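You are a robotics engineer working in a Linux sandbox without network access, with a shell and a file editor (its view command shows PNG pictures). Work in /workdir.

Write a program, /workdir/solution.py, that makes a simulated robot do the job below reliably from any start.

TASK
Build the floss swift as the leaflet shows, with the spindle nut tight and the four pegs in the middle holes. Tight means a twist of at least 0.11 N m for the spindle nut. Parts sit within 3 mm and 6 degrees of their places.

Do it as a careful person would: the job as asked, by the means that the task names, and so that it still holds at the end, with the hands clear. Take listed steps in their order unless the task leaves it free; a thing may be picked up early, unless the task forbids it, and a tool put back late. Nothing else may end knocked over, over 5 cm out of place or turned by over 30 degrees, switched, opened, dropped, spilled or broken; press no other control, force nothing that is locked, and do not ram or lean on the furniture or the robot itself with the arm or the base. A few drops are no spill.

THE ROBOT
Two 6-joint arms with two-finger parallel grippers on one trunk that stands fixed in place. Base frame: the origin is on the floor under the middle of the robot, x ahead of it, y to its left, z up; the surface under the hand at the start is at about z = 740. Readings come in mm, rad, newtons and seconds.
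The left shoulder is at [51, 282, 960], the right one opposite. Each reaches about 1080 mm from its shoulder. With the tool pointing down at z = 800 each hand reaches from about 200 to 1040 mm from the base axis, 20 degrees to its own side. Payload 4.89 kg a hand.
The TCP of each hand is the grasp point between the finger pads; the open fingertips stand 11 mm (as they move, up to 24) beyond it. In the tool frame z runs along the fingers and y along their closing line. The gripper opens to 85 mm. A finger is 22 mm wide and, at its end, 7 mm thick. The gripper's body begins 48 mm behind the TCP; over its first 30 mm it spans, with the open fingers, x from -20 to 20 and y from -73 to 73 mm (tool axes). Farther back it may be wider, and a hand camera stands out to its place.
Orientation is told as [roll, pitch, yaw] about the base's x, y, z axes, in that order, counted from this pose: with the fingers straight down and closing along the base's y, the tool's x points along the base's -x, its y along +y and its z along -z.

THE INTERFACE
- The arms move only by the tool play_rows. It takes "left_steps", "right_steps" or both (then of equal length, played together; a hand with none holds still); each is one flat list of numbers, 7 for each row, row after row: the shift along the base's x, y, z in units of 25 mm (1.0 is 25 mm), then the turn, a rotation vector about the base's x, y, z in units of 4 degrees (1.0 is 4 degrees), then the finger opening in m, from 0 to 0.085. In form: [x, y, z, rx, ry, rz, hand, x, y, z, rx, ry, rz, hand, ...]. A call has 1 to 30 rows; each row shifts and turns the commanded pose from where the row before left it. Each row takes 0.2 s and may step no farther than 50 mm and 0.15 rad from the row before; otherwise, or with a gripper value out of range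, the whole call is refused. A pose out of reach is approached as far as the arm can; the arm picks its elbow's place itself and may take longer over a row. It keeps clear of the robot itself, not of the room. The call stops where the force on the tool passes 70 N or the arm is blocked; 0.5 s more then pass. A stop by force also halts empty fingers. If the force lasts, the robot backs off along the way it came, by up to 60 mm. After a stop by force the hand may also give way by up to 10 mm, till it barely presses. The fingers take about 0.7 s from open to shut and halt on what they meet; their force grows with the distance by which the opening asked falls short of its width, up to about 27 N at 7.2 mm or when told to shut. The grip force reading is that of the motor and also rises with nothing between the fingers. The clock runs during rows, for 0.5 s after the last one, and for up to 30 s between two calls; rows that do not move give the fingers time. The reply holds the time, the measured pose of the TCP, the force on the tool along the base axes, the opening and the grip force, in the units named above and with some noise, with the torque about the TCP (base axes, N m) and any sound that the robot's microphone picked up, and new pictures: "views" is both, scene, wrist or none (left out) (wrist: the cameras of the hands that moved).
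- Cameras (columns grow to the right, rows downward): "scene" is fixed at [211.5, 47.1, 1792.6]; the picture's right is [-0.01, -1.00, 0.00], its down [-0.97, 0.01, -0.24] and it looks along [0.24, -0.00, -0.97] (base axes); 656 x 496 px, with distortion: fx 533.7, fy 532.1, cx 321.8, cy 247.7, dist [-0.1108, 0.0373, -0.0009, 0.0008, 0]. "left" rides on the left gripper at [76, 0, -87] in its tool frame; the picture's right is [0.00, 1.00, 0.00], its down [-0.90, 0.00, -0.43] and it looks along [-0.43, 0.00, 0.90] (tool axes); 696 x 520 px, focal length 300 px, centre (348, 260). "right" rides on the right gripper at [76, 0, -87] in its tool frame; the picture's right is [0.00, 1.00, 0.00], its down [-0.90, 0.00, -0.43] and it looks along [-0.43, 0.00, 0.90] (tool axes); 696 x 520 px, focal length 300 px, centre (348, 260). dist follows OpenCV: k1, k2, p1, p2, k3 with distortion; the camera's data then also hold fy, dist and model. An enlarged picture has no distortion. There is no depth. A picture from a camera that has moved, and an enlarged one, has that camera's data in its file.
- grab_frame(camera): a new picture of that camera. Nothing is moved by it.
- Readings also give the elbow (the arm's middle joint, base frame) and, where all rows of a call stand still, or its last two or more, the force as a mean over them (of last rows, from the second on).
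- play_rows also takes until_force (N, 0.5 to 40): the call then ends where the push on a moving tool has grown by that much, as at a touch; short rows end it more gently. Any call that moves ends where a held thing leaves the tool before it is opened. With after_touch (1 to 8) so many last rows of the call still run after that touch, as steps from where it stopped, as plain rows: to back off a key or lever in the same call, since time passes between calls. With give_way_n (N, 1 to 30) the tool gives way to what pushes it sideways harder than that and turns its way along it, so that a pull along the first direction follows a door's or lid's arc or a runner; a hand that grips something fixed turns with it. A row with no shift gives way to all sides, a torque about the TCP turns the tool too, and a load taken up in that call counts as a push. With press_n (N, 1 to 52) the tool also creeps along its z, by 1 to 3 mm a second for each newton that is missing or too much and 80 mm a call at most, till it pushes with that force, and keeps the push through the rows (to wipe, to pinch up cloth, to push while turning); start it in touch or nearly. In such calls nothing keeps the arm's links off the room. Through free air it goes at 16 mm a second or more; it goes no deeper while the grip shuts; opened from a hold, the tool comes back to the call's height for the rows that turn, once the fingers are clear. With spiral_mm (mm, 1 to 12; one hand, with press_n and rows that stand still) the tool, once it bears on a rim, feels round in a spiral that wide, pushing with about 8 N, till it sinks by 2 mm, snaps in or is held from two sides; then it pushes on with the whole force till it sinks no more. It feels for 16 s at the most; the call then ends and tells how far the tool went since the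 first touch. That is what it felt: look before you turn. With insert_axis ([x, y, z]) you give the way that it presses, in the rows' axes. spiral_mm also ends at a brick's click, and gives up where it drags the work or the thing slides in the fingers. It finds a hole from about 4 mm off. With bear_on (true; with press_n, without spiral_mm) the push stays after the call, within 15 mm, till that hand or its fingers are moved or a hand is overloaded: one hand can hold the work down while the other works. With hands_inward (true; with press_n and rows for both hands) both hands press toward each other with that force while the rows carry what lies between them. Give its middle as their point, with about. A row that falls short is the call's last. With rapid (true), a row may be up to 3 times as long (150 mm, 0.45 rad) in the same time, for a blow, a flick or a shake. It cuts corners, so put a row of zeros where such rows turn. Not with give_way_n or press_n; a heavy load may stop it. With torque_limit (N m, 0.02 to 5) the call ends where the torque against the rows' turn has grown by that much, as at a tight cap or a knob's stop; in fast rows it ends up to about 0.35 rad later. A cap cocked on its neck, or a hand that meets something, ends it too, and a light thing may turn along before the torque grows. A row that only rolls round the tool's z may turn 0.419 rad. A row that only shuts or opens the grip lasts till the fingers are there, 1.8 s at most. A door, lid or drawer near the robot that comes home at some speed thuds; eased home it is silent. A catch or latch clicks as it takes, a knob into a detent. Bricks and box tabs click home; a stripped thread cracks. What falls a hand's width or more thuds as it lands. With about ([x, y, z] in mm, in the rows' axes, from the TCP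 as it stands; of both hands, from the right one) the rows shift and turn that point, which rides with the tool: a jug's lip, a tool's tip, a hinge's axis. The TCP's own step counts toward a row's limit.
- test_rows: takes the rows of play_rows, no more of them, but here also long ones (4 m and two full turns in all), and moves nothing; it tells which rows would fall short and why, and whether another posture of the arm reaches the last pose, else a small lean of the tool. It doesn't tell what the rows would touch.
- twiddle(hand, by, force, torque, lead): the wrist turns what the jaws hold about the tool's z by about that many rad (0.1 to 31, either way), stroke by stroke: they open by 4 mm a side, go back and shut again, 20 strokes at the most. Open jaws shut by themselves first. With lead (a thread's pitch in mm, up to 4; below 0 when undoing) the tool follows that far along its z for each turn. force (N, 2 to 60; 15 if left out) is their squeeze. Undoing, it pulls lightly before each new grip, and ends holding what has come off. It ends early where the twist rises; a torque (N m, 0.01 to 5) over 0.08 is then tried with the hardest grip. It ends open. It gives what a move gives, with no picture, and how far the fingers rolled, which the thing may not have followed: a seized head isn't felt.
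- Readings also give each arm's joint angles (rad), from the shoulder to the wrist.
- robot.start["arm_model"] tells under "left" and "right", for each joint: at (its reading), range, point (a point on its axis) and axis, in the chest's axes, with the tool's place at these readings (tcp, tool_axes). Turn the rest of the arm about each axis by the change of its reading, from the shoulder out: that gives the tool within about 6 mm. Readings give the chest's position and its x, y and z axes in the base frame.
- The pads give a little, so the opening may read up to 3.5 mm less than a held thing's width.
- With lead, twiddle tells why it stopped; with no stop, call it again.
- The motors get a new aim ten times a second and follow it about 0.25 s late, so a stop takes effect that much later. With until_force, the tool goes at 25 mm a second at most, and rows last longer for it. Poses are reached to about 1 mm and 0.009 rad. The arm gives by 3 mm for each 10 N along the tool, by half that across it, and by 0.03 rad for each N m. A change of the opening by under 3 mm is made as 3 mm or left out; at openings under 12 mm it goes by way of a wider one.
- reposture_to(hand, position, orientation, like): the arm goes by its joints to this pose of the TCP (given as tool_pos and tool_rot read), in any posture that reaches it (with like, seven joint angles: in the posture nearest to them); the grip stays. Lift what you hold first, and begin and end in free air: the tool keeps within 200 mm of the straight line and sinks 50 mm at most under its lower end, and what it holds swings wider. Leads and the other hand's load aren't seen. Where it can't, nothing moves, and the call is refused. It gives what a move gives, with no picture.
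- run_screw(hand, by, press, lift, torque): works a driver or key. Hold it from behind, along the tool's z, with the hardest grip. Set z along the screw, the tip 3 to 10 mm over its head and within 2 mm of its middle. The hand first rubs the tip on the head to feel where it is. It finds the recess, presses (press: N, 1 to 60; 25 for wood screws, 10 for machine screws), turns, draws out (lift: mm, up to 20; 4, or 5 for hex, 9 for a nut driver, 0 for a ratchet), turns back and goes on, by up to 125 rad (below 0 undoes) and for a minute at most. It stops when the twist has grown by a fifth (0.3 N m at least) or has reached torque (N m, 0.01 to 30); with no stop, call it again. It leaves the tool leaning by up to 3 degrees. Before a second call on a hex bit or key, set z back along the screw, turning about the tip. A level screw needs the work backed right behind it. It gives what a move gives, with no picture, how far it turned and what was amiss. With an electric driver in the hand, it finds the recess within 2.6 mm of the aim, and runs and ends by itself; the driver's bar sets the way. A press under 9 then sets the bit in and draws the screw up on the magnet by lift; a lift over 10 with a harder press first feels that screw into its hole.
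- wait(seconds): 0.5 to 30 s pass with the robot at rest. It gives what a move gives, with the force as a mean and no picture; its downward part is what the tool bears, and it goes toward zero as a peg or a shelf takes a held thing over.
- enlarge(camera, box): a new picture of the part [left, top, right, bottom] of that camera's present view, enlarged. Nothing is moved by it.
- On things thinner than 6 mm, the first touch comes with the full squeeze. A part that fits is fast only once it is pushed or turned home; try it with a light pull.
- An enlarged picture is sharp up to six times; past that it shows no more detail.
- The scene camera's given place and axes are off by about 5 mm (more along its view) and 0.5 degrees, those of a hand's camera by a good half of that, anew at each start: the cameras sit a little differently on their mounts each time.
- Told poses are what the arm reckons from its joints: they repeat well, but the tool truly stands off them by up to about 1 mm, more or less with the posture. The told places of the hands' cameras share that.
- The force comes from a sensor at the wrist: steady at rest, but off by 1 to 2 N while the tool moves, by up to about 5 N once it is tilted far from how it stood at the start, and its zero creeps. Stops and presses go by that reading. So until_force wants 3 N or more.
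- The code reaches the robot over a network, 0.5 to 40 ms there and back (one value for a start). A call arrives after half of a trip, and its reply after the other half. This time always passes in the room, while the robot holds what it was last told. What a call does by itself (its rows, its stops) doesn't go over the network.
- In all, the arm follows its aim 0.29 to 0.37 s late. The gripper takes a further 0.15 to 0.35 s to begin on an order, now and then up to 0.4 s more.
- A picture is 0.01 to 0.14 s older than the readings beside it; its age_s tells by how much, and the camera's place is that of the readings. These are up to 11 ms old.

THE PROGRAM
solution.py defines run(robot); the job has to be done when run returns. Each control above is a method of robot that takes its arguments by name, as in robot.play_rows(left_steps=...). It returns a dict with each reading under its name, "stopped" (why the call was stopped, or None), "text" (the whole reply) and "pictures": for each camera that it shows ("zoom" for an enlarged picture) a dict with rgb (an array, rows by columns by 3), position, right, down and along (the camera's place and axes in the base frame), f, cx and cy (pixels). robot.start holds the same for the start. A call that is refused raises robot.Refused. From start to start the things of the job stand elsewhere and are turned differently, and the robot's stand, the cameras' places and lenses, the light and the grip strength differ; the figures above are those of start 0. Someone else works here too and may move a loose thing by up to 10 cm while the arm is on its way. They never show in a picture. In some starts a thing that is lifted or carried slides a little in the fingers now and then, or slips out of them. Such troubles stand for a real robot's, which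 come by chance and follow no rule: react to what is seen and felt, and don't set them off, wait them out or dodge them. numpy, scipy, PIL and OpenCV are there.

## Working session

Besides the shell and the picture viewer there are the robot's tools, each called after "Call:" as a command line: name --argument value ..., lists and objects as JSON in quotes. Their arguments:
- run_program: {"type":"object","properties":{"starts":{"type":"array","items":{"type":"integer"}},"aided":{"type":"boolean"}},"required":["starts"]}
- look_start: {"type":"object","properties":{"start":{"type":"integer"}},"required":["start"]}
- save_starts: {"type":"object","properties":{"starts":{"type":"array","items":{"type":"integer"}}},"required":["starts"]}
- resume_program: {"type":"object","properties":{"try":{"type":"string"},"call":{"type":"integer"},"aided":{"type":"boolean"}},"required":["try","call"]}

Start 0 reads:
time_s: 0.0
left_tool_pos: [497.7, 258.0, 1098.3]
left_tool_rot: [-0.002, 0.0, 0.002]
left_wrist_force: [0.0, 0.0, 0.0]
left_wrist_torque: [0.0, 0.0, 0.0]
left_opening: 85.3
left_grip_force: 0.0
left_joint angles: [0.063, -0.101, 0.0, 1.78, 1.679, 1.569, 0.063]
left_elbow: [16.8, 416.2, 1382.9]
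right_tool_pos: [691.2, -290.2, 992.4]
right_tool_rot: [0.0, 0.0, 0.0]
right_wrist_force: [0.0, 0.0, 0.0]
right_wrist_torque: [0.0, 0.0, 0.0]
right_opening: 85.3
right_grip_force: 0.0
right_joint angles: [-0.007, 0.379, 0.0, 1.504, 1.883, 1.571, -0.007]
right_elbow: [216.9, -414.0, 1355.0]
chest position: [-0.1, -0.1, 960.1]
chest axes: [[1.0, 0.0, 0.0], [0.0, 1.0, 0.0], [0.0, 0.0, 1.0]]
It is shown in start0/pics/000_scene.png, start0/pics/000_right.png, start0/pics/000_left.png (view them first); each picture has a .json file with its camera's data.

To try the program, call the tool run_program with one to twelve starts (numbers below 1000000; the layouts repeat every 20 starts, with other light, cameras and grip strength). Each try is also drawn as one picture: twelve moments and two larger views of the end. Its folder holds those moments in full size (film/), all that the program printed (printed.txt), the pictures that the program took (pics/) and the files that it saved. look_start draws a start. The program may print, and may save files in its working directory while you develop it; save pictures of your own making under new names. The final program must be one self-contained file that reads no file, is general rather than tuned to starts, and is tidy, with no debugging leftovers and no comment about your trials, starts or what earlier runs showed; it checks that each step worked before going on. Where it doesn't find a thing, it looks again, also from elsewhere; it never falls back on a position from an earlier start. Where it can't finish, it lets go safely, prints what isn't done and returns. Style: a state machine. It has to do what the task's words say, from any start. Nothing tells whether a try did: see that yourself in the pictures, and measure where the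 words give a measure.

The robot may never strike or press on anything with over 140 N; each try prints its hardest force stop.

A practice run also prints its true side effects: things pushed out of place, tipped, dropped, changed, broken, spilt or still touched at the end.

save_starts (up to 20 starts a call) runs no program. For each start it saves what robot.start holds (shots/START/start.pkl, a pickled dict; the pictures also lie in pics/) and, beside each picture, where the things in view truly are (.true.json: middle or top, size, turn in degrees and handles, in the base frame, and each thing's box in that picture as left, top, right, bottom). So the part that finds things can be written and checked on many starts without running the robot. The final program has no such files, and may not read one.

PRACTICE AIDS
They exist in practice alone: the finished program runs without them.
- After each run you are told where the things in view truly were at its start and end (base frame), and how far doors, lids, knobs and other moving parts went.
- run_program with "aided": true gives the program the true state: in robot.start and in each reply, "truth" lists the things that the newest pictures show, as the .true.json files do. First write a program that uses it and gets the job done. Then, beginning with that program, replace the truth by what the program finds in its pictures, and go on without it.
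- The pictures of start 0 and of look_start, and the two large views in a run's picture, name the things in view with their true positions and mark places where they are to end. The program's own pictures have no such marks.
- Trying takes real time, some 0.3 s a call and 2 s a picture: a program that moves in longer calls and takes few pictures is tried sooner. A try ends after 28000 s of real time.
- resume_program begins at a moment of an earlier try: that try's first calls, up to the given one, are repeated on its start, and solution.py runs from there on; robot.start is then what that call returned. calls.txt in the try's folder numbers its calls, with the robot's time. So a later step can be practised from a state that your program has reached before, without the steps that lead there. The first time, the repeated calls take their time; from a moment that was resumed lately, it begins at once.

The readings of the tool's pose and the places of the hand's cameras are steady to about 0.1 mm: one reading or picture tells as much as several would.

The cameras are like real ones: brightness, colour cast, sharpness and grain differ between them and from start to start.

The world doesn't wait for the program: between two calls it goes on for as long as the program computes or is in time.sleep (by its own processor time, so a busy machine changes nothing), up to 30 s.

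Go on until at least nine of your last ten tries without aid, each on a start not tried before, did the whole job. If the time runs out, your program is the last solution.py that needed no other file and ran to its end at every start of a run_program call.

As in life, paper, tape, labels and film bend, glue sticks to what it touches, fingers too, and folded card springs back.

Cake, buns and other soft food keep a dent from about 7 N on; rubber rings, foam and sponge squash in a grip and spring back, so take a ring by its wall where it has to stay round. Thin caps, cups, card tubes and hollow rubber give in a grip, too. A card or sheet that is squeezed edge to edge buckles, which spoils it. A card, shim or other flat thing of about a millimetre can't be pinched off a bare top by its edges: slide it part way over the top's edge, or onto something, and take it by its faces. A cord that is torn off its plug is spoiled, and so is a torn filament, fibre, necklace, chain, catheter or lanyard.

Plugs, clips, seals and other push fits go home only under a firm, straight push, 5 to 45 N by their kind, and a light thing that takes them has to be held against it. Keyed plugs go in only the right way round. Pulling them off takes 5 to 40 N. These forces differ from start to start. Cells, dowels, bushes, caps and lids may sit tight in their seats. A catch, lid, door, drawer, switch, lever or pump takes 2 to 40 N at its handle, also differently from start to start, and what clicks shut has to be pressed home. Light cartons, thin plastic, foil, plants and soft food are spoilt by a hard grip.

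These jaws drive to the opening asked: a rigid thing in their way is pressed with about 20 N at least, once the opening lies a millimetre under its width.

```bash
cd /workdir; ls -laR . | head -50; cat start0/pics/*.json; nproc; free -g; python3 -V
```

```text
.:
total 16
drwxr-xr-x  4 agent agent 4096 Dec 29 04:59 .
drwxr-xr-x 22 root  root  4096 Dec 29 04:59 ..
drwxr-xr-x  2 agent agent 4096 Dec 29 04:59 pics
drwxr-xr-x  3 agent agent 4096 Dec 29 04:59 start0

./pics:
total 8
drwxr-xr-x 2 agent agent 4096 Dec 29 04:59 .
drwxr-xr-x 4 agent agent 4096 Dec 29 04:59 ..

./start0:
total 12
drwxr-xr-x 3 agent agent 4096 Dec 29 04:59 .
drwxr-xr-x 4 agent agent 4096 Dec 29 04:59 ..
drwxr-xr-x 2 agent agent 4096 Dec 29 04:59 pics

./start0/pics:
total 1532
drwxr-xr-x 2 agent agent   4096 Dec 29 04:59 .
drwxr-xr-x 3 agent agent   4096 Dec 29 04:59 ..
-rw-r--r-- 1 agent agent    191 Jan  1  1970 000_left.json
-rw-r--r-- 1 agent agent 565344 Jan  1  1970 000_left.png
-rw-r--r-- 1 agent agent    191 Jan  1  1970 000_right.json
-rw-r--r-- 1 agent agent 521311 Jan  1  1970 000_right.png
-rw-r--r-- 1 agent agent    272 Jan  1  1970 000_scene.json
-rw-r--r-- 1 agent agent 452111 Jan  1  1970 000_scene.png
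{"position": [421.6, 257.6, 1184.8], "right": [-0.0017, 1.0, -0.0009], "down": [0.9024, 0.0019, 0.4309], "along": [0.4309, 0.0, -0.9024], "f": 299.6, "cx": 348.0, "cy": 260.0, "age_s": 0.033}{"position": [614.9, -290.1, 1079.1], "right": [-0.0002, 1.0, 0.0004], "down": [0.9024, 0.0, 0.4309], "along": [0.4309, 0.0004, -0.9024], "f": 299.6, "cx": 348.0, "cy": 260.0, "age_s": 0.022}{"position": [211.5, 47.1, 1792.6], "right": [-0.0057, -1.0, 0.0], "down": [-0.9716, 0.0056, -0.2366], "along": [0.2366, -0.0014, -0.9716], "f": 533.7, "cx": 321.8, "cy": 247.7, "fy": 532.1, "dist": [-0.1108, 0.0373, -0.0009, 0.0008, 0], "model": "radial", "age_s": 0.068}2
               total        used        free      shared  buff/cache   available
Mem:               3           0           3           0           0           3
Swap:              0           0           0
Python 3.13.15
```

View /workdir/start0/pics/000_scene.png

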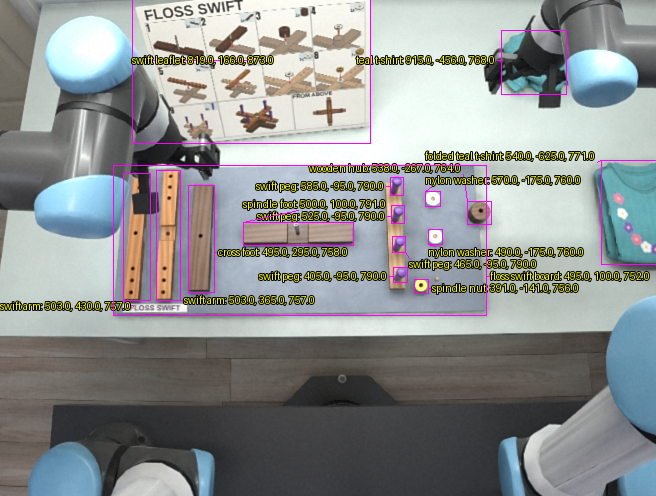

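View /workdir/start0/pics/000_right.png

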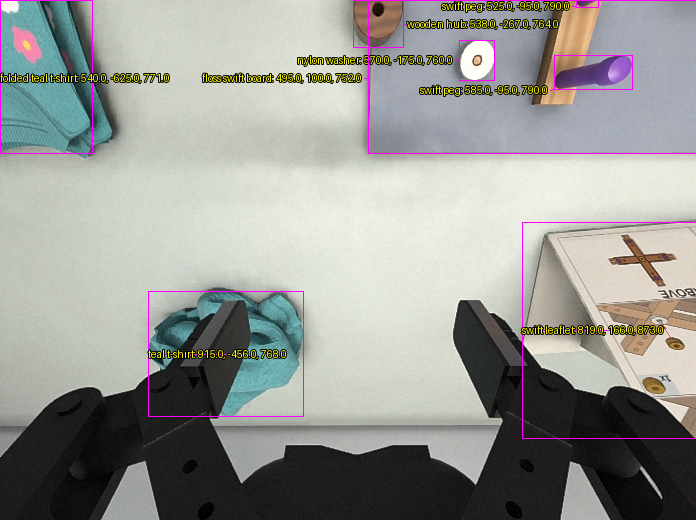

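View /workdir/start0/pics/000_left.png

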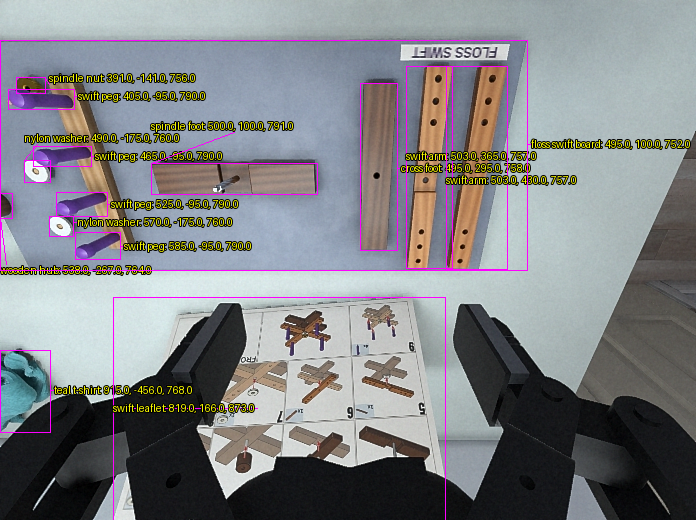

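Call:
save_starts --starts '[0,1,2,3,4,5,6,7,8,9,10,11,12,13,14,15,16,17,18,19]'

```text
shots/0: start.pkl, pics/000_scene.true.json, pics/000_right.true.json, pics/000_left.true.json
shots/1: start.pkl, pics/000_scene.true.json, pics/000_right.true.json, pics/000_left.true.json
shots/2: start.pkl, pics/000_scene.true.json, pics/000_right.true.json, pics/000_left.true.json
shots/3: start.pkl, pics/000_scene.true.json, pics/000_right.true.json, pics/000_left.true.json
shots/4: start.pkl, pics/000_scene.true.json, pics/000_right.true.json, pics/000_left.true.json
shots/5: start.pkl, pics/000_scene.true.json, pics/000_right.true.json, pics/000_left.true.json
shots/6: start.pkl, pics/000_scene.true.json, pics/000_right.true.json, pics/000_left.true.json
shots/7: start.pkl, pics/000_scene.true.json, pics/000_right.true.json, pics/000_left.true.json
shots/8: start.pkl, pics/000_scene.true.json, pics/000_right.true.json, pics/000_left.true.json
shots/9: start.pkl, pics/000_scene.true.json, pics/000_right.true.json, pics/000_left.true.json
shots/10: start.pkl, pics/000_scene.true.json, pics/000_right.true.json, pics/000_left.true.json
shots/11: start.pkl, pics/000_scene.true.json, pics/000_right.true.json, pics/000_left.true.json
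shots/12: start.pkl, pics/000_scene.true.json, pics/000_right.true.json, pics/000_left.true.json
shots/13: start.pkl, pics/000_scene.true.json, pics/000_right.true.json, pics/000_left.true.json
shots/14: start.pkl, pics/000_scene.true.json, pics/000_right.true.json, pics/000_left.true.json
shots/15: start.pkl, pics/000_scene.true.json, pics/000_right.true.json, pics/000_left.true.json
shots/16: start.pkl, pics/000_scene.true.json, pics/000_right.true.json, pics/000_left.true.json
shots/17: start.pkl, pics/000_scene.true.json, pics/000_right.true.json, pics/000_left.true.json
shots/18: start.pkl, pics/000_scene.true.json, pics/000_right.true.json, pics/000_left.true.json
shots/19: start.pkl, pics/000_scene.true.json, pics/000_right.true.json, pics/000_left.true.json
```

```bash
cd /workdir; ls -R shots | head -40; cat shots/0/pics/*scene*.true.json
```

```text
shots:
0
1
10
11
12
13
14
15
16
17
18
19
2
3
4
5
6
7
8
9

shots/0:
pics
start.pkl

shots/0/pics:
000_left.json
000_left.png
000_left.true.json
000_right.json
000_right.png
000_right.true.json
000_scene.json
000_scene.png
000_scene.true.json

shots/1:
pics
start.pkl
{"time_s": 0.0, "things": [{"name": "cross foot", "centre": [495.0, 295.0, 758.0], "size": [220.0, 40.0, 18.0], "yaw": 0.0, "tilt": 180, "foot_top_z": [749.0, 767.0], "box": [188, 185, 214, 292]}, {"name": "wooden hub", "centre": [538.0, -267.0, 764.0], "size": [40.0, 40.0, 30.0], "yaw": -32.0, "tilt": 0, "foot_top_z": [749.0, 779.0], "box": [467, 201, 491, 224]}, {"name": "nylon washer", "centre": [490.0, -175.0, 760.0], "size": [30.0, 30.0, 5.0], "yaw": -90.0, "tilt": 0, "foot_top_z": [758.0, 763.0], "box": [428, 229, 442, 244]}, {"name": "nylon washer", "centre": [570.0, -175.0, 760.0], "size": [30.0, 30.0, 5.0], "yaw": -90.0, "tilt": 0, "foot_top_z":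 [758.0, 763.0], "box": [425, 191, 440, 206]}, {"name": "swift arm", "centre": [503.0, 365.0, 757.0], "size": [270.0, 30.0, 16.0], "yaw": 0.0, "tilt": 0, "foot_top_z": [749.0, 765.0], "box": [156, 170, 180, 300]}, {"name": "swift arm", "centre": [503.0, 430.0, 757.0], "size": [270.0, 30.0, 16.0], "yaw": 0.0, "tilt": 180, "foot_top_z": [749.0, 765.0], "box": [123, 173, 150, 300]}, {"name": "swift peg", "centre": [405.0, -95.0, 790.0], "size": [19.0, 19.0, 79.0], "yaw": -90.0, "tilt": 0, "foot_top_z": [751.0, 830.0], "box": [393, 267, 407, 282]}, {"name": "swift peg", "centre": [465.0, -95.0, 790.0], "size": [19.0, 19.0, 79.0], "yaw": -90.0, "tilt": 0, "foot_top_z": [751.0, 830.0], "box": [392, 236, 405, 252]}, {"name": "swift peg", "centre": [525.0, -95.0, 790.0], "size": [19.0, 19.0, 79.0], "yaw": -90.0, "tilt": 0, "foot_top_z": [751.0, 830.0], "box": [391, 205, 404, 223]}, {"name": "swift peg", "centre": [585.0, -95.0, 790.0], "size": [19.0, 19.0, 79.0], "yaw": -90.0, "tilt": 0, "foot_top_z": [751.0, 830.0], "box": [390, 177, 403, 195]}, {"name": "spindle nut", "centre": [391.0, -141.0, 756.0], "size": [26.0, 26.0, 14.0], "yaw": -129.0, "tilt": 0, "foot_top_z": [749.0, 763.0], "box": [414, 279, 428, 293]}, {"name": "teal t-shirt", "centre": [915.0, -456.0, 768.0], "corners": [[824.0, -378.0, 753.0], [899.0, -567.0, 751.0], [1032.0, -504.0, 748.0], [920.0, -356.0, 778.0]], "top_z": 813.0, "own_corners": [[852.0, -438.0, 742.0], [881.0, -525.0, 742.0], [911.0, -552.0, 741.0], [871.0, -374.0, 741.0]], "lies_open": 0.2, "neck": [1015.0, -477.0, 742.0], "box": [501, 30, 566, 94]}, {"name": "spindle foot", "centre": [500.0, 100.0, 791.0], "size": [220.0, 40.0, 84.0], "yaw": -90.0, "tilt": 0, "foot_top_z": [749.0, 833.0], "box": [243, 222, 353, 245]}, {"name": "floss swift board",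 "centre": [495.0, 100.0, 752.0], "size": [740.0, 310.0, 25.0], "yaw": -90.0, "tilt": 0, "foot_top_z": [740.0, 765.0], "box": [113, 165, 486, 315]}, {"name": "swift leaflet", "centre": [819.0, 166.0, 873.0], "size": [420.0, 193.0, 265.0], "yaw": -85.0, "tilt": 0, "foot_top_z": [740.0, 1005.0], "box": [132, -17, 370, 143]}, {"name": "folded teal t-shirt", "centre": [540.0, -625.0, 771.0], "size": [189.0, 229.0, 21.0], "yaw": -89.0, "tilt": 0, "foot_top_z": [761.0, 782.0], "box": [601, 160, 663, 264]}]}
```

```bash
cd /workdir; cat > dump.py <<'E'
import json,sys,pickle
for s in range(20):
    d=pickle.load(open(f'shots/{s}/start.pkl','rb'))
    print('==',s,d['left_tool_pos'],d['left_tool_rot'],d['right_tool_pos'],d['right_tool_rot'],d['chest position'], d['pictures']['scene']['position'])
    seen={}
    for c in ['scene','left','right']:
        for t in json.load(open(f'shots/{s}/pics/000_{c}.true.json'))['things']:
            seen[(t['name'],tuple(t['centre']))]=t
    for k in sorted(seen):
        t=seen[k]
        print('   ',t['name'],t['centre'],t.get('size'),t.get('yaw'),t.get('tilt'),t.get('foot_top_z'))
E
python3 dump.py | head -150
python3 -c "
import pickle
d=pickle.load(open('shots/0/start.pkl','rb'))
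for k,v in d.items():
    if k=='pictures':
        for c,p in v.items(): print(c,{a:(b if a!='rgb' else b.shape) for a,b in p.items()})
    else: print(k,repr(v))
"
```

```text
== 0 [497.7, 258.0, 1098.3] [-0.002, 0.0, 0.002] [691.2, -290.2, 992.4] [0.0, 0.0, 0.0] [-0.1, -0.1, 960.1] [ 211.5   47.1 1792.6]
    cross foot [495.0, 295.0, 758.0] [220.0, 40.0, 18.0] 0.0 180 [749.0, 767.0]
    floss swift board [495.0, 100.0, 752.0] [740.0, 310.0, 25.0] -90.0 0 [740.0, 765.0]
    folded teal t-shirt [540.0, -625.0, 771.0] [189.0, 229.0, 21.0] -89.0 0 [761.0, 782.0]
    nylon washer [490.0, -175.0, 760.0] [30.0, 30.0, 5.0] -90.0 0 [758.0, 763.0]
    nylon washer [570.0, -175.0, 760.0] [30.0, 30.0, 5.0] -90.0 0 [758.0, 763.0]
    spindle foot [500.0, 100.0, 791.0] [220.0, 40.0, 84.0] -90.0 0 [749.0, 833.0]
    spindle nut [391.0, -141.0, 756.0] [26.0, 26.0, 14.0] -129.0 0 [749.0, 763.0]
    swift arm [503.0, 365.0, 757.0] [270.0, 30.0, 16.0] 0.0 0 [749.0, 765.0]
    swift arm [503.0, 430.0, 757.0] [270.0, 30.0, 16.0] 0.0 180 [749.0, 765.0]
    swift leaflet [819.0, 166.0, 873.0] [420.0, 193.0, 265.0] -85.0 0 [740.0, 1005.0]
    swift peg [405.0, -95.0, 790.0] [19.0, 19.0, 79.0] -90.0 0 [751.0, 830.0]
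    swift peg [465.0, -95.0, 790.0] [19.0, 19.0, 79.0] -90.0 0 [751.0, 830.0]
    swift peg [525.0, -95.0, 790.0] [19.0, 19.0, 79.0] -90.0 0 [751.0, 830.0]
    swift peg [585.0, -95.0, 790.0] [19.0, 19.0, 79.0] -90.0 0 [751.0, 830.0]
    teal t-shirt [915.0, -456.0, 768.0] None None None None
    wooden hub [538.0, -267.0, 764.0] [40.0, 40.0, 30.0] -32.0 0 [749.0, 779.0]
== 1 [542.5, 140.6, 1050.3] [0.0, 0.0, 0.0] [590.4, -379.1, 1084.1] [-0.004, 0.0, 0.002] [-0.1, -0.0, 959.8] [ -29.5  -14.3 2062. ]
    cross foot [495.0, 245.0, 758.0] [220.0, 40.0, 18.0] 0.0 180 [749.0, 767.0]
    floss swift board [495.0, 50.0, 752.0] [740.0, 310.0, 25.0] -90.0 0 [740.0, 765.0]
    folded teal t-shirt [540.0, -674.0, 771.0] [189.0, 229.0, 21.0] -89.0 0 [761.0, 782.0]
    folded teal t-shirt [550.0, -670.0, 750.0] [189.0, 229.0, 21.0] -91.0 0 [738.0, 762.0]
    nylon washer [490.0, -225.0, 760.0] [30.0, 30.0, 5.0] -90.0 0 [758.0, 763.0]
    nylon washer [570.0, -225.0, 760.0] [30.0, 30.0, 5.0] -90.0 0 [758.0, 763.0]
    spindle foot [500.0, 50.0, 791.0] [220.0, 40.0, 84.0] -90.0 0 [749.0, 833.0]
    spindle nut [391.0, -345.0, 747.0] [26.0, 26.0, 14.0] 63.0 0 [740.0, 754.0]
    swift arm [503.0, 315.0, 757.0] [270.0, 30.0, 16.0] 0.0 0 [749.0, 765.0]
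    swift arm [503.0, 380.0, 757.0] [270.0, 30.0, 16.0] 0.0 180 [749.0, 765.0]
    swift leaflet [815.0, 101.0, 873.0] [420.0, 193.0, 265.0] -76.0 0 [740.0, 1005.0]
    swift peg [405.0, -145.0, 790.0] [19.0, 19.0, 79.0] -90.0 0 [751.0, 830.0]
    swift peg [465.0, -145.0, 790.0] [19.0, 19.0, 79.0] -90.0 0 [751.0, 830.0]
    swift peg [525.0, -145.0, 790.0] [19.0, 19.0, 79.0] -90.0 0 [751.0, 830.0]
    swift peg [585.0, -145.0, 790.0] [19.0, 19.0, 79.0] -90.0 0 [751.0, 830.0]
    wooden hub [466.0, -316.0, 764.0] [40.0, 40.0, 30.0] -82.0 0 [749.0, 779.0]
== 2 [641.7, 408.8, 1048.8] [0.0, 0.0, 0.0] [544.4, -132.6, 1090.7] [0.0, -0.002, 0.0] [0.1, 0.2, 959.8] [   5.3  786.  1360. ]
    cross foot [395.0, 295.0, 758.0] [220.0, 40.0, 18.0] 0.0 180 [749.0, 767.0]
    floss swift board [395.0, 100.0, 752.0] [740.0, 310.0, 25.0] -90.0 0 [740.0, 765.0]
    nylon washer [390.0, -175.0, 760.0] [30.0, 30.0, 5.0] -90.0 0 [758.0, 763.0]
    nylon washer [470.0, -175.0, 760.0] [30.0, 30.0, 5.0] -90.0 0 [758.0, 763.0]
    spindle foot [400.0, 100.0, 791.0] [220.0, 40.0, 84.0] -90.0 0 [749.0, 833.0]
    swift arm [403.0, 365.0, 757.0] [270.0, 30.0, 16.0] 0.0 0 [749.0, 765.0]
    swift arm [403.0, 430.0, 757.0] [270.0, 30.0, 16.0] 0.0 180 [749.0, 765.0]
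    swift leaflet [734.0, 79.0, 873.0] [420.0, 193.0, 265.0] -81.0 0 [740.0, 1005.0]
    swift peg [305.0, -95.0, 790.0] [19.0, 19.0, 79.0] -90.0 0 [751.0, 830.0]
    swift peg [365.0, -95.0, 790.0] [19.0, 19.0, 79.0] -90.0 0 [751.0, 830.0]
    swift peg [425.0, -95.0, 790.0] [19.0, 19.0, 79.0] -90.0 0 [751.0, 830.0]
    swift peg [485.0, -95.0, 790.0] [19.0, 19.0, 79.0] -90.0 0 [751.0, 830.0]
    wooden hub [425.0, -232.0, 764.0] [40.0, 40.0, 30.0] -17.0 0 [749.0, 779.0]
== 3 [549.7, 110.3, 1074.3] [0.0, 0.0, 0.0] [548.0, -261.3, 1045.4] [0.0, 0.0, 0.0] [-0.1, 0.1, 959.9] [ 242.3 -145.  1767.1]
    cross foot [545.0, 195.0, 758.0] [220.0, 40.0, 18.0] 0.0 180 [749.0, 767.0]
    floss swift board [545.0, 0.0, 752.0] [740.0, 310.0, 25.0] -90.0 0 [740.0, 765.0]
    nylon washer [540.0, -275.0, 760.0] [30.0, 30.0, 5.0] -90.0 0 [758.0, 763.0]
    nylon washer [620.0, -275.0, 760.0] [30.0, 30.0, 5.0] -90.0 0 [758.0, 763.0]
    spindle foot [550.0, 0.0, 791.0] [220.0, 40.0, 84.0] -90.0 0 [749.0, 833.0]
    spindle nut [395.0, -254.0, 756.0] [26.0, 26.0, 14.0] 48.0 0 [749.0, 763.0]
    swift arm [553.0, 265.0, 757.0] [270.0, 30.0, 16.0] 0.0 0 [749.0, 765.0]
    swift arm [553.0, 330.0, 757.0] [270.0, 30.0, 16.0] 0.0 180 [749.0, 765.0]
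    swift leaflet [873.0, -26.0, 873.0] [420.0, 193.0, 265.0] -106.0 0 [740.0, 1005.0]
    swift peg [455.0, -195.0, 790.0] [19.0, 19.0, 79.0] -90.0 0 [751.0, 830.0]
    swift peg [515.0, -195.0, 790.0] [19.0, 19.0, 79.0] -90.0 0 [751.0, 830.0]
    swift peg [575.0, -195.0, 790.0] [19.0, 19.0, 79.0] -90.0 0 [751.0, 830.0]
    swift peg [635.0, -195.0, 790.0] [19.0, 19.0, 79.0] -90.0 0 [751.0, 830.0]
    wooden hub [488.0, -390.0, 759.0] [40.0, 40.0, 30.0] 83.0 15 [739.0, 780.0]
== 4 [533.6, 172.0, 1075.7] [0.0, 0.0, 0.0] [569.0, -343.9, 1023.3] [0.0, 0.0, 0.0] [0.1, -0.1, 960.1] [ 272.5 -100.4 1779. ]
    cross foot [545.0, 195.0, 758.0] [220.0, 40.0, 18.0] 0.0 180 [749.0, 767.0]
    floss swift board [545.0, 0.0, 752.0] [740.0, 310.0, 25.0] -90.0 0 [740.0, 765.0]
    nylon washer [540.0, -275.0, 760.0] [30.0, 30.0, 5.0] -90.0 0 [758.0, 763.0]
    nylon washer [620.0, -275.0, 760.0] [30.0, 30.0, 5.0] -90.0 0 [758.0, 763.0]
    spindle foot [550.0, 0.0, 791.0] [220.0, 40.0, 84.0] -90.0 0 [749.0, 833.0]
    spindle nut [397.0, -278.0, 756.0] [26.0, 26.0, 14.0] 171.0 0 [749.0, 763.0]
    swift arm [553.0, 265.0, 757.0] [270.0, 30.0, 16.0] 0.0 0 [749.0, 765.0]
    swift arm [553.0, 330.0, 757.0] [270.0, 30.0, 16.0] 0.0 180 [749.0, 765.0]
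    swift leaflet [856.0, -80.0, 873.0] [420.0, 193.0, 265.0] -101.0 0 [740.0, 1005.0]
    swift peg [455.0, -195.0, 790.0] [19.0, 19.0, 79.0] -90.0 0 [751.0, 830.0]
    swift peg [515.0, -195.0, 790.0] [19.0, 19.0, 79.0] -90.0 0 [751.0, 830.0]
    swift peg [575.0, -195.0, 790.0] [19.0, 19.0, 79.0] -90.0 0 [751.0, 830.0]
    swift peg [635.0, -195.0, 790.0] [19.0, 19.0, 79.0] -90.0 0 [751.0, 830.0]
    wooden hub [477.0, -387.0, 760.0] [40.0, 40.0, 30.0] 73.0 16 [738.0, 781.0]
== 5 [648.4, 373.9, 1053.0] [0.0, -0.002, 0.0] [603.0, -186.3, 1080.1] [0.0, 0.0, 0.0] [-0.1, -0.0, 959.9] [ 393.2   91.9 1786.6]
    cross foot [595.0, 295.0, 758.0] [220.0, 40.0, 18.0] 0.0 180 [749.0, 767.0]
    floss swift board [595.0, 100.0, 752.0] [740.0, 310.0, 25.0] -90.0 0 [740.0, 765.0]
    nylon washer [590.0, -175.0, 760.0] [30.0, 30.0, 5.0] -90.0 0 [758.0, 763.0]
    nylon washer [670.0, -175.0, 760.0] [30.0, 30.0, 5.0] -90.0 0 [758.0, 763.0]
    spindle foot [600.0, 100.0, 791.0] [220.0, 40.0, 84.0] -90.0 0 [749.0, 833.0]
    spindle nut [455.0, -277.0, 751.0] [26.0, 26.0, 14.0] 6.0 54 [735.0, 768.0]
    swift arm [603.0, 365.0, 757.0] [270.0, 30.0, 16.0] 0.0 0 [749.0, 765.0]
    swift arm [603.0, 430.0, 757.0] [270.0, 30.0, 16.0] 0.0 180 [749.0, 765.0]
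    swift peg [505.0, -95.0, 790.0] [19.0, 19.0, 79.0] -90.0 0 [751.0, 830.0]
    swift peg [565.0, -95.0, 790.0] [19.0, 19.0, 79.0] -90.0 0 [751.0, 830.0]
    swift peg [625.0, -95.0, 790.0] [19.0, 19.0, 79.0] -90.0 0 [751.0, 830.0]
    swift peg [685.0, -95.0, 790.0] [19.0, 19.0, 79.0] -90.0 0 [751.0, 830.0]
    wooden hub [465.0, -155.0, 764.0] [40.0, 40.0, 30.0] -143.0 0 [749.0, 779.0]
== 6 [547.8, 119.5, 1085.2] [-0.002, 0.0, 0.002] [461.5, -418.1, 1005.1] [0.0, 0.0, 0.0] [0.0, -0.0, 960.0] [ 343.5 -190.3 1777.9]
    cross foot [545.0, 145.0, 758.0] [220.0, 40.0, 18.0] 0.0 180 [749.0, 767.0]
    floss swift board [545.0, -50.0, 752.0] [740.0, 310.0, 25.0] -90.0 0 [740.0, 765.0]
    folded teal t-shirt [590.0, -774.0, 771.0] [189.0, 229.0, 21.0] -89.0 0 [761.0, 782.0]
    nylon washer [540.0, -325.0, 760.0] [30.0, 30.0, 5.0] -90.0 0 [758.0, 763.0]
    nylon washer [620.0, -325.0, 760.0] [30.0, 30.0, 5.0] -90.0 0 [758.0, 763.0]
    spindle foot [550.0, -50.0, 791.0] [220.0, 40.0, 84.0] -90.0 0 [749.0, 833.0]
    spindle nut [414.0, -441.0, 747.0] [26.0, 26.0, 14.0] 166.0 0 [740.0, 754.0]
    swift arm [553.0, 215.0, 757.0] [270.0, 30.0, 16.0] 0.0 0 [749.0, 765.0]
    swift arm [553.0, 280.0, 757.0] [270.0, 30.0, 16.0] 0.0 180 [749.0, 765.0]
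    swift peg [455.0, -245.0, 790.0] [19.0, 19.0, 79.0] -90.0 0 [751.0, 830.0]
    swift peg [515.0, -245.0, 790.0] [19.0, 19.0, 79.0] -90.0 0 [751.0, 830.0]
    swift peg [575.0, -245.0, 790.0] [19.0, 19.0, 79.0] -90.0 0 [751.0, 830.0]
    swift peg [635.0, -245.0, 790.0] [19.0, 19.0, 79.0] -90.0 0 [751.0, 830.0]
    wooden hub [501.0, -386.0, 764.0] [40.0, 40.0, 30.0] -48.0 0 [749.0, 779.0]
== 7 [552.5, 91.1, 1017.7] [0.0, 0.002, 0.0] [627.6, -361.6, 1041.8] [-0.003, -0.002, 0.001] [0.2, -0.1, 959.9] [ 299.7 -103.7 1760.2]
    cross foot [595.0, 145.0, 758.0] [220.0, 40.0, 18.0] 0.0 180 [749.0, 767.0]
    floss swift board [595.0, -50.0, 752.0] [740.0, 310.0, 25.0] -90.0 0 [740.0, 765.0]
    nylon washer [590.0, -325.0, 760.0] [30.0, 30.0, 5.0] -90.0 0 [758.0, 763.0]
    nylon washer [670.0, -325.0, 760.0] [30.0, 30.0, 5.0] -90.0 0 [758.0, 763.0]
    spindle foot [600.0, -50.0, 791.0] [220.0, 40.0, 84.0] -90.0 0 [749.0, 833.0]
    spindle nut [520.0, -400.0, 756.0] [26.0, 26.0, 14.0] 81.0 0 [749.0, 763.0]
    swift arm [603.0, 215.0, 757.0] [270.0, 30.0, 16.0] 0.0 0 [749.0, 765.0]
    swift arm [603.0, 280.0, 757.0] [270.0, 30.0, 16.0] 0.0 180 [749.0, 765.0]
    swift leaflet [907.0, 16.0, 873.0] [420.0, 193.0, 265.0] -80.0 0 [740.0, 1005.0]
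    swift peg [505.0, -245.0, 790.0] [19.0, 19.0, 79.0] -90.0 0 [751.0, 830.0]
    swift peg [565.0, -245.0, 790.0] [19.0, 19.0, 79.0] -90.0 0 [751.0, 830.0]
    swift peg [625.0, -245.0, 790.0] [19.0, 19.0, 79.0] -90.0 0 [751.0, 830.0]
    swift peg [685.0, -245.0, 790.0] [19.0, 19.0, 79.0] -90.0 0 [751.0, 830.0]
    wooden hub [761.0, -342.0, 761.0] [40.0, 40.0, 30.0] -101.0 22 [738.0, 783.0]
== 8 [526.0, 193.9, 1082.0] [0.0, 0.0, 0.0] [556.1, -288.8, 992.1] [0.0, 0.002, -0.002] [0.1, 0.2, 960.0] [  57.9   93.8 2096.3]
    cross foot [545.0, 245.0, 758.0] [220.0, 40.0, 18.0] 0.0 180 [749.0, 767.0]
    floss swift board [545.0, 50.0, 752.0] [740.0, 310.0, 25.0] -90.0 0 [740.0, 765.0]
    folded teal t-shirt [590.0, -675.0, 771.0] [189.0, 229.0, 21.0] -89.0 0 [761.0, 782.0]
    nylon washer [540.0, -225.0, 760.0] [30.0, 30.0, 5.0] -90.0 0 [758.0, 763.0]
    nylon washer [620.0, -225.0, 760.0] [30.0, 30.0, 5.0] -90.0 0 [758.0, 763.0]
    spindle foot [550.0, 50.0, 791.0] [220.0, 40.0, 84.0] -90.0 0 [749.0, 833.0]
    spindle nut [452.0, -328.0, 751.0] [26.0, 26.0, 14.0] -46.0 49 [733.0, 769.0]
    swift arm [553.0, 315.0, 757.0] [270.0, 30.0, 16.0] 0.0 0 [749.0, 765.0]
    swift arm [553.0, 380.0, 757.0] [270.0, 30.0, 16.0] 0.0 180 [749.0, 765.0]
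    swift leaflet [866.0, 179.0, 873.0] [420.0, 193.0, 265.0] -102.0 0 [740.0, 1005.0]
    swift peg [455.0, -145.0, 790.0] [19.0, 19.0, 79.0] -90.0 0 [751.0, 830.0]
    swift peg [515.0, -145.0, 790.0] [19.0, 19.0, 79.0] -90.0 0 [751.0, 830.0]
    swift peg [575.0, -145.0, 790.0] [19.0, 19.0, 79.0] -90.0 0 [751.0, 830.0]
    swift peg [635.0, -145.0, 790.0] [19.0, 19.0, 79.0] -90.0 0 [751.0, 830.0]
    wooden hub [556.0, -309.0, 764.0] [40.0, 40.0, 30.0] -90.0 0 [749.0, 779.0]
== 9 [516.9, 217.0, 1090.8] [-0.002, 0.002, 0.004] [713.7, -362.3, 996.4] [-0.004, 0.0, 0.002] [0.1, -0.1, 960.0] [ 162.5  -21.6 1835.8]
    cross foot [445.0, 245.0, 758.0] [220.0, 40.0, 18.0] 0.0 180 [749.0, 767.0]
    floss swift board [445.0, 50.0, 752.0] [740.0, 310.0, 25.0] -90.0 0 [740.0, 765.0]
    folded teal t-shirt [490.0, -674.0, 771.0] [189.0, 229.0, 21.0] -89.0 0 [761.0, 782.0]
    nylon washer [440.0, -225.0, 760.0] [30.0, 30.0, 5.0] -90.0 0 [758.0, 763.0]
    nylon washer [520.0, -225.0, 760.0] [30.0, 30.0, 5.0] -90.0 0 [758.0, 763.0]
    spindle foot [450.0, 50.0, 791.0] [220.0, 40.0, 84.0] -90.0 0 [749.0, 833.0]
    spindle nut [373.0, -296.0, 756.0] [26.0, 26.0, 14.0] 141.0 0 [749.0, 763.0]
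    swift arm [453.0, 315.0, 757.0] [270.0, 30.0, 16.0] 0.0 0 [749.0, 765.0]
    swift arm [453.0, 380.0, 757.0] [270.0, 30.0, 16.0] 0.0 180 [749.0, 765.0]
    swift leaflet [765.0, 90.0, 873.0] [420.0, 193.0, 265.0] -98.0 0 [740.0, 1005.0]
    swift peg [355.0, -145.0, 790.0] [19.0, 19.0, 79.0] -90.0 0 [751.0, 830.0]
stopped None
text 'time_s: 0.0\nleft_tool_pos: [497.7, 258.0, 1098.3]\nleft_tool_rot: [-0.002, 0.0, 0.002]\nleft_wrist_force: [0.0, 0.0, 0.0]\nleft_wrist_torque: [0.0, 0.0, 0.0]\nleft_opening: 85.3\nleft_grip_force: 0.0\nleft_joint angles: [0.063, -0.101, 0.0, 1.78, 1.679, 1.569, 0.063]\nleft_elbow: [16.8, 416.2, 1382.9]\nright_tool_pos: [691.2, -290.2, 992.4]\nright_tool_rot: [0.0, 0.0, 0.0]\nright_wrist_force: [0.0, 0.0, 0.0]\nright_wrist_torque: [0.0, 0.0, 0.0]\nright_opening: 85.3\nright_grip_force: 0.0\nright_joint angles: [-0.007, 0.379, 0.0, 1.504, 1.883, 1.571, -0.007]\nright_elbow: [216.9, -414.0, 1355.0]\nchest position: [-0.1, -0.1, 960.1]\nchest axes: [[1.0, 0.0, 0.0], [0.0, 1.0, 0.0], [0.0, 0.0, 1.0]]'
time_s 0.0
left_tool_pos [497.7, 258.0, 1098.3]
left_tool_rot [-0.002, 0.0, 0.002]
left_wrist_force [0.0, 0.0, 0.0]
left_wrist_torque [0.0, 0.0, 0.0]
left_opening 85.3
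left_grip_force 0.0
left_joint angles [0.063, -0.101, 0.0, 1.78, 1.679, 1.569, 0.063]
left_elbow [16.8, 416.2, 1382.9]
right_tool_pos [691.2, -290.2, 992.4]
right_tool_rot [0.0, 0.0, 0.0]
right_wrist_force [0.0, 0.0, 0.0]
right_wrist_torque [0.0, 0.0, 0.0]
right_opening 85.3
right_grip_force 0.0
right_joint angles [-0.007, 0.379, 0.0, 1.504, 1.883, 1.571, -0.007]
right_elbow [216.9, -414.0, 1355.0]
chest position [-0.1, -0.1, 960.1]
chest axes [[1.0, 0.0, 0.0], [0.0, 1.0, 0.0], [0.0, 0.0, 1.0]]
scene {'position': array([ 211.5,   47.1, 1792.6]), 'right': array([-0.0057, -1.    ,  0.    ]), 'down': array([-0.9716,  0.0056, -0.2366]), 'along': array([ 0.2366, -0.0014, -0.9716]), 'f': 533.7, 'cx': 321.8, 'cy': 247.7, 'fy': 532.1, 'dist': array([-0.1108,  0.0373, -0.0009,  0.0008,  0.    ]), 'model': 'radial', 'age_s': 0.068, 'rgb': (496, 656, 3)}
right {'position': array([ 614.9, -290.1, 1079.1]), 'right': array([-2.e-04,  1.e+00,  4.e-04]), 'down': array([0.9024, 0.    , 0.4309]), 'along': array([ 4.309e-01,  4.000e-04, -9.024e-01]), 'f': 299.6, 'cx': 348.0, 'cy': 260.0, 'age_s': 0.022, 'rgb': (520, 696, 3)}
left {'position': array([ 421.6,  257.6, 1184.8]), 'right': array([-1.7e-03,  1.0e+00, -9.0e-04]), 'down': array([0.9024, 0.0019, 0.4309]), 'along': array([ 0.4309,  0.    , -0.9024]), 'f': 299.6, 'cx': 348.0, 'cy': 260.0, 'age_s': 0.033, 'rgb': (520, 696, 3)}
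arm_model {'left': {'at': [0.06231, -0.10071, 0.0, 1.77989, 1.67953, 1.5694, 0.0637], 'range': [[-2.96706, 2.96706], [-1.65806, 1.95477], [0.0, 0.0], [0.03491, 2.86234], [-1.15192, 4.76475], [-2.96706, 2.96706], [-3.05433, 3.05433]], 'point': [[60.0, 420.0, 0.0], [51.4, 282.3, 0.0], [51.4, 282.3, 0.0], [17.0, 415.7, 422.9], [405.9, 391.4, 380.4], [398.0, 264.6, 380.4], [497.8, 258.3, 280.5]], 'axis': [[0.0, 0.0, -1.0], [0.0623, 0.9981, 0.0], [0.0, 0.0, 0.0], [0.0623, 0.9981, 0.0], [-0.0623, -0.9981, 0.0], [0.9981, -0.0623, 0.0003], [-0.0002, 0.0014, 1.0]], 'slides': [False, False, False, False, False, False, False], 'tcp': [497.8, 258.1, 138.4], 'tool_axes': [[-1.0, -0.0013, -0.0002], [-0.0013, 1.0, -0.0014], [0.0002, -0.0014, -1.0]]}, 'right': {'at': [-0.00681, 0.37856, 0.0, 1.5043, 1.88304, 1.57062, -0.00663], 'range': [[-2.96706, 2.96706], [-1.65806, 1.95477], [0.0, 0.0], [0.03491, 2.86234], [-1.15192, 4.76475], [-2.96706, 2.96706], [-3.05433, 3.05433]], 'point': [[60.0, -420.0, 0.0], [60.9, -282.0, 0.0], [60.9, -282.0, 0.0], [217.1, -414.1, 394.9], [590.2, -416.6, 274.6], [591.0, -289.6, 274.6], [691.1, -290.2, 174.6]], 'axis': [[0.0, 0.0, 1.0], [0.0067, 1.0, 0.0], [0.0, 0.0, 0.0], [0.0067, 1.0, 0.0], [-0.0067, -1.0, 0.0], [-1.0, 0.0067, -0.0003], [0.0003, 0.0001, -1.0]], 'slides': [False, False, False, False, False, False, False], 'tcp': [691.1, -290.2, 32.5], 'tool_axes': [[-1.0, 0.0001, -0.0003], [0.0001, 1.0, 0.0001], [0.0003, 0.0001, -1.0]]}}Traceback (most recent call last):
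  File "/workdir/dump.py", line 11, in <module>
    print('   ',t['name'],t['centre'],t.get('size'),t.get('yaw'),t.get('tilt'),t.get('foot_top_z'))
    ~~~~~^^^^^^^^^^^^^^^^^^^^^^^^^^^^^^^^^^^^^^^^^^^^^^^^^^^^^^^^^^^^^^^^^^^^^^^^^^^^^^^^^^^^^^^^^^
BrokenPipeError: [Errno 32] Broken pipe
```

```bash
cd /workdir; python3 -c "
from PIL import Image
import numpy as np
for k in range(2):
  W=Image.new('RGB',(656*3,496*4))
  for i in range(10):
    W.paste(Image.open(f'shots/{i+10*k}/pics/000_scene.png'),((i%3)*656,(i//3)*496))
  W.save(f'pics/all{k}.png')
"
```

```text
(no output)
```

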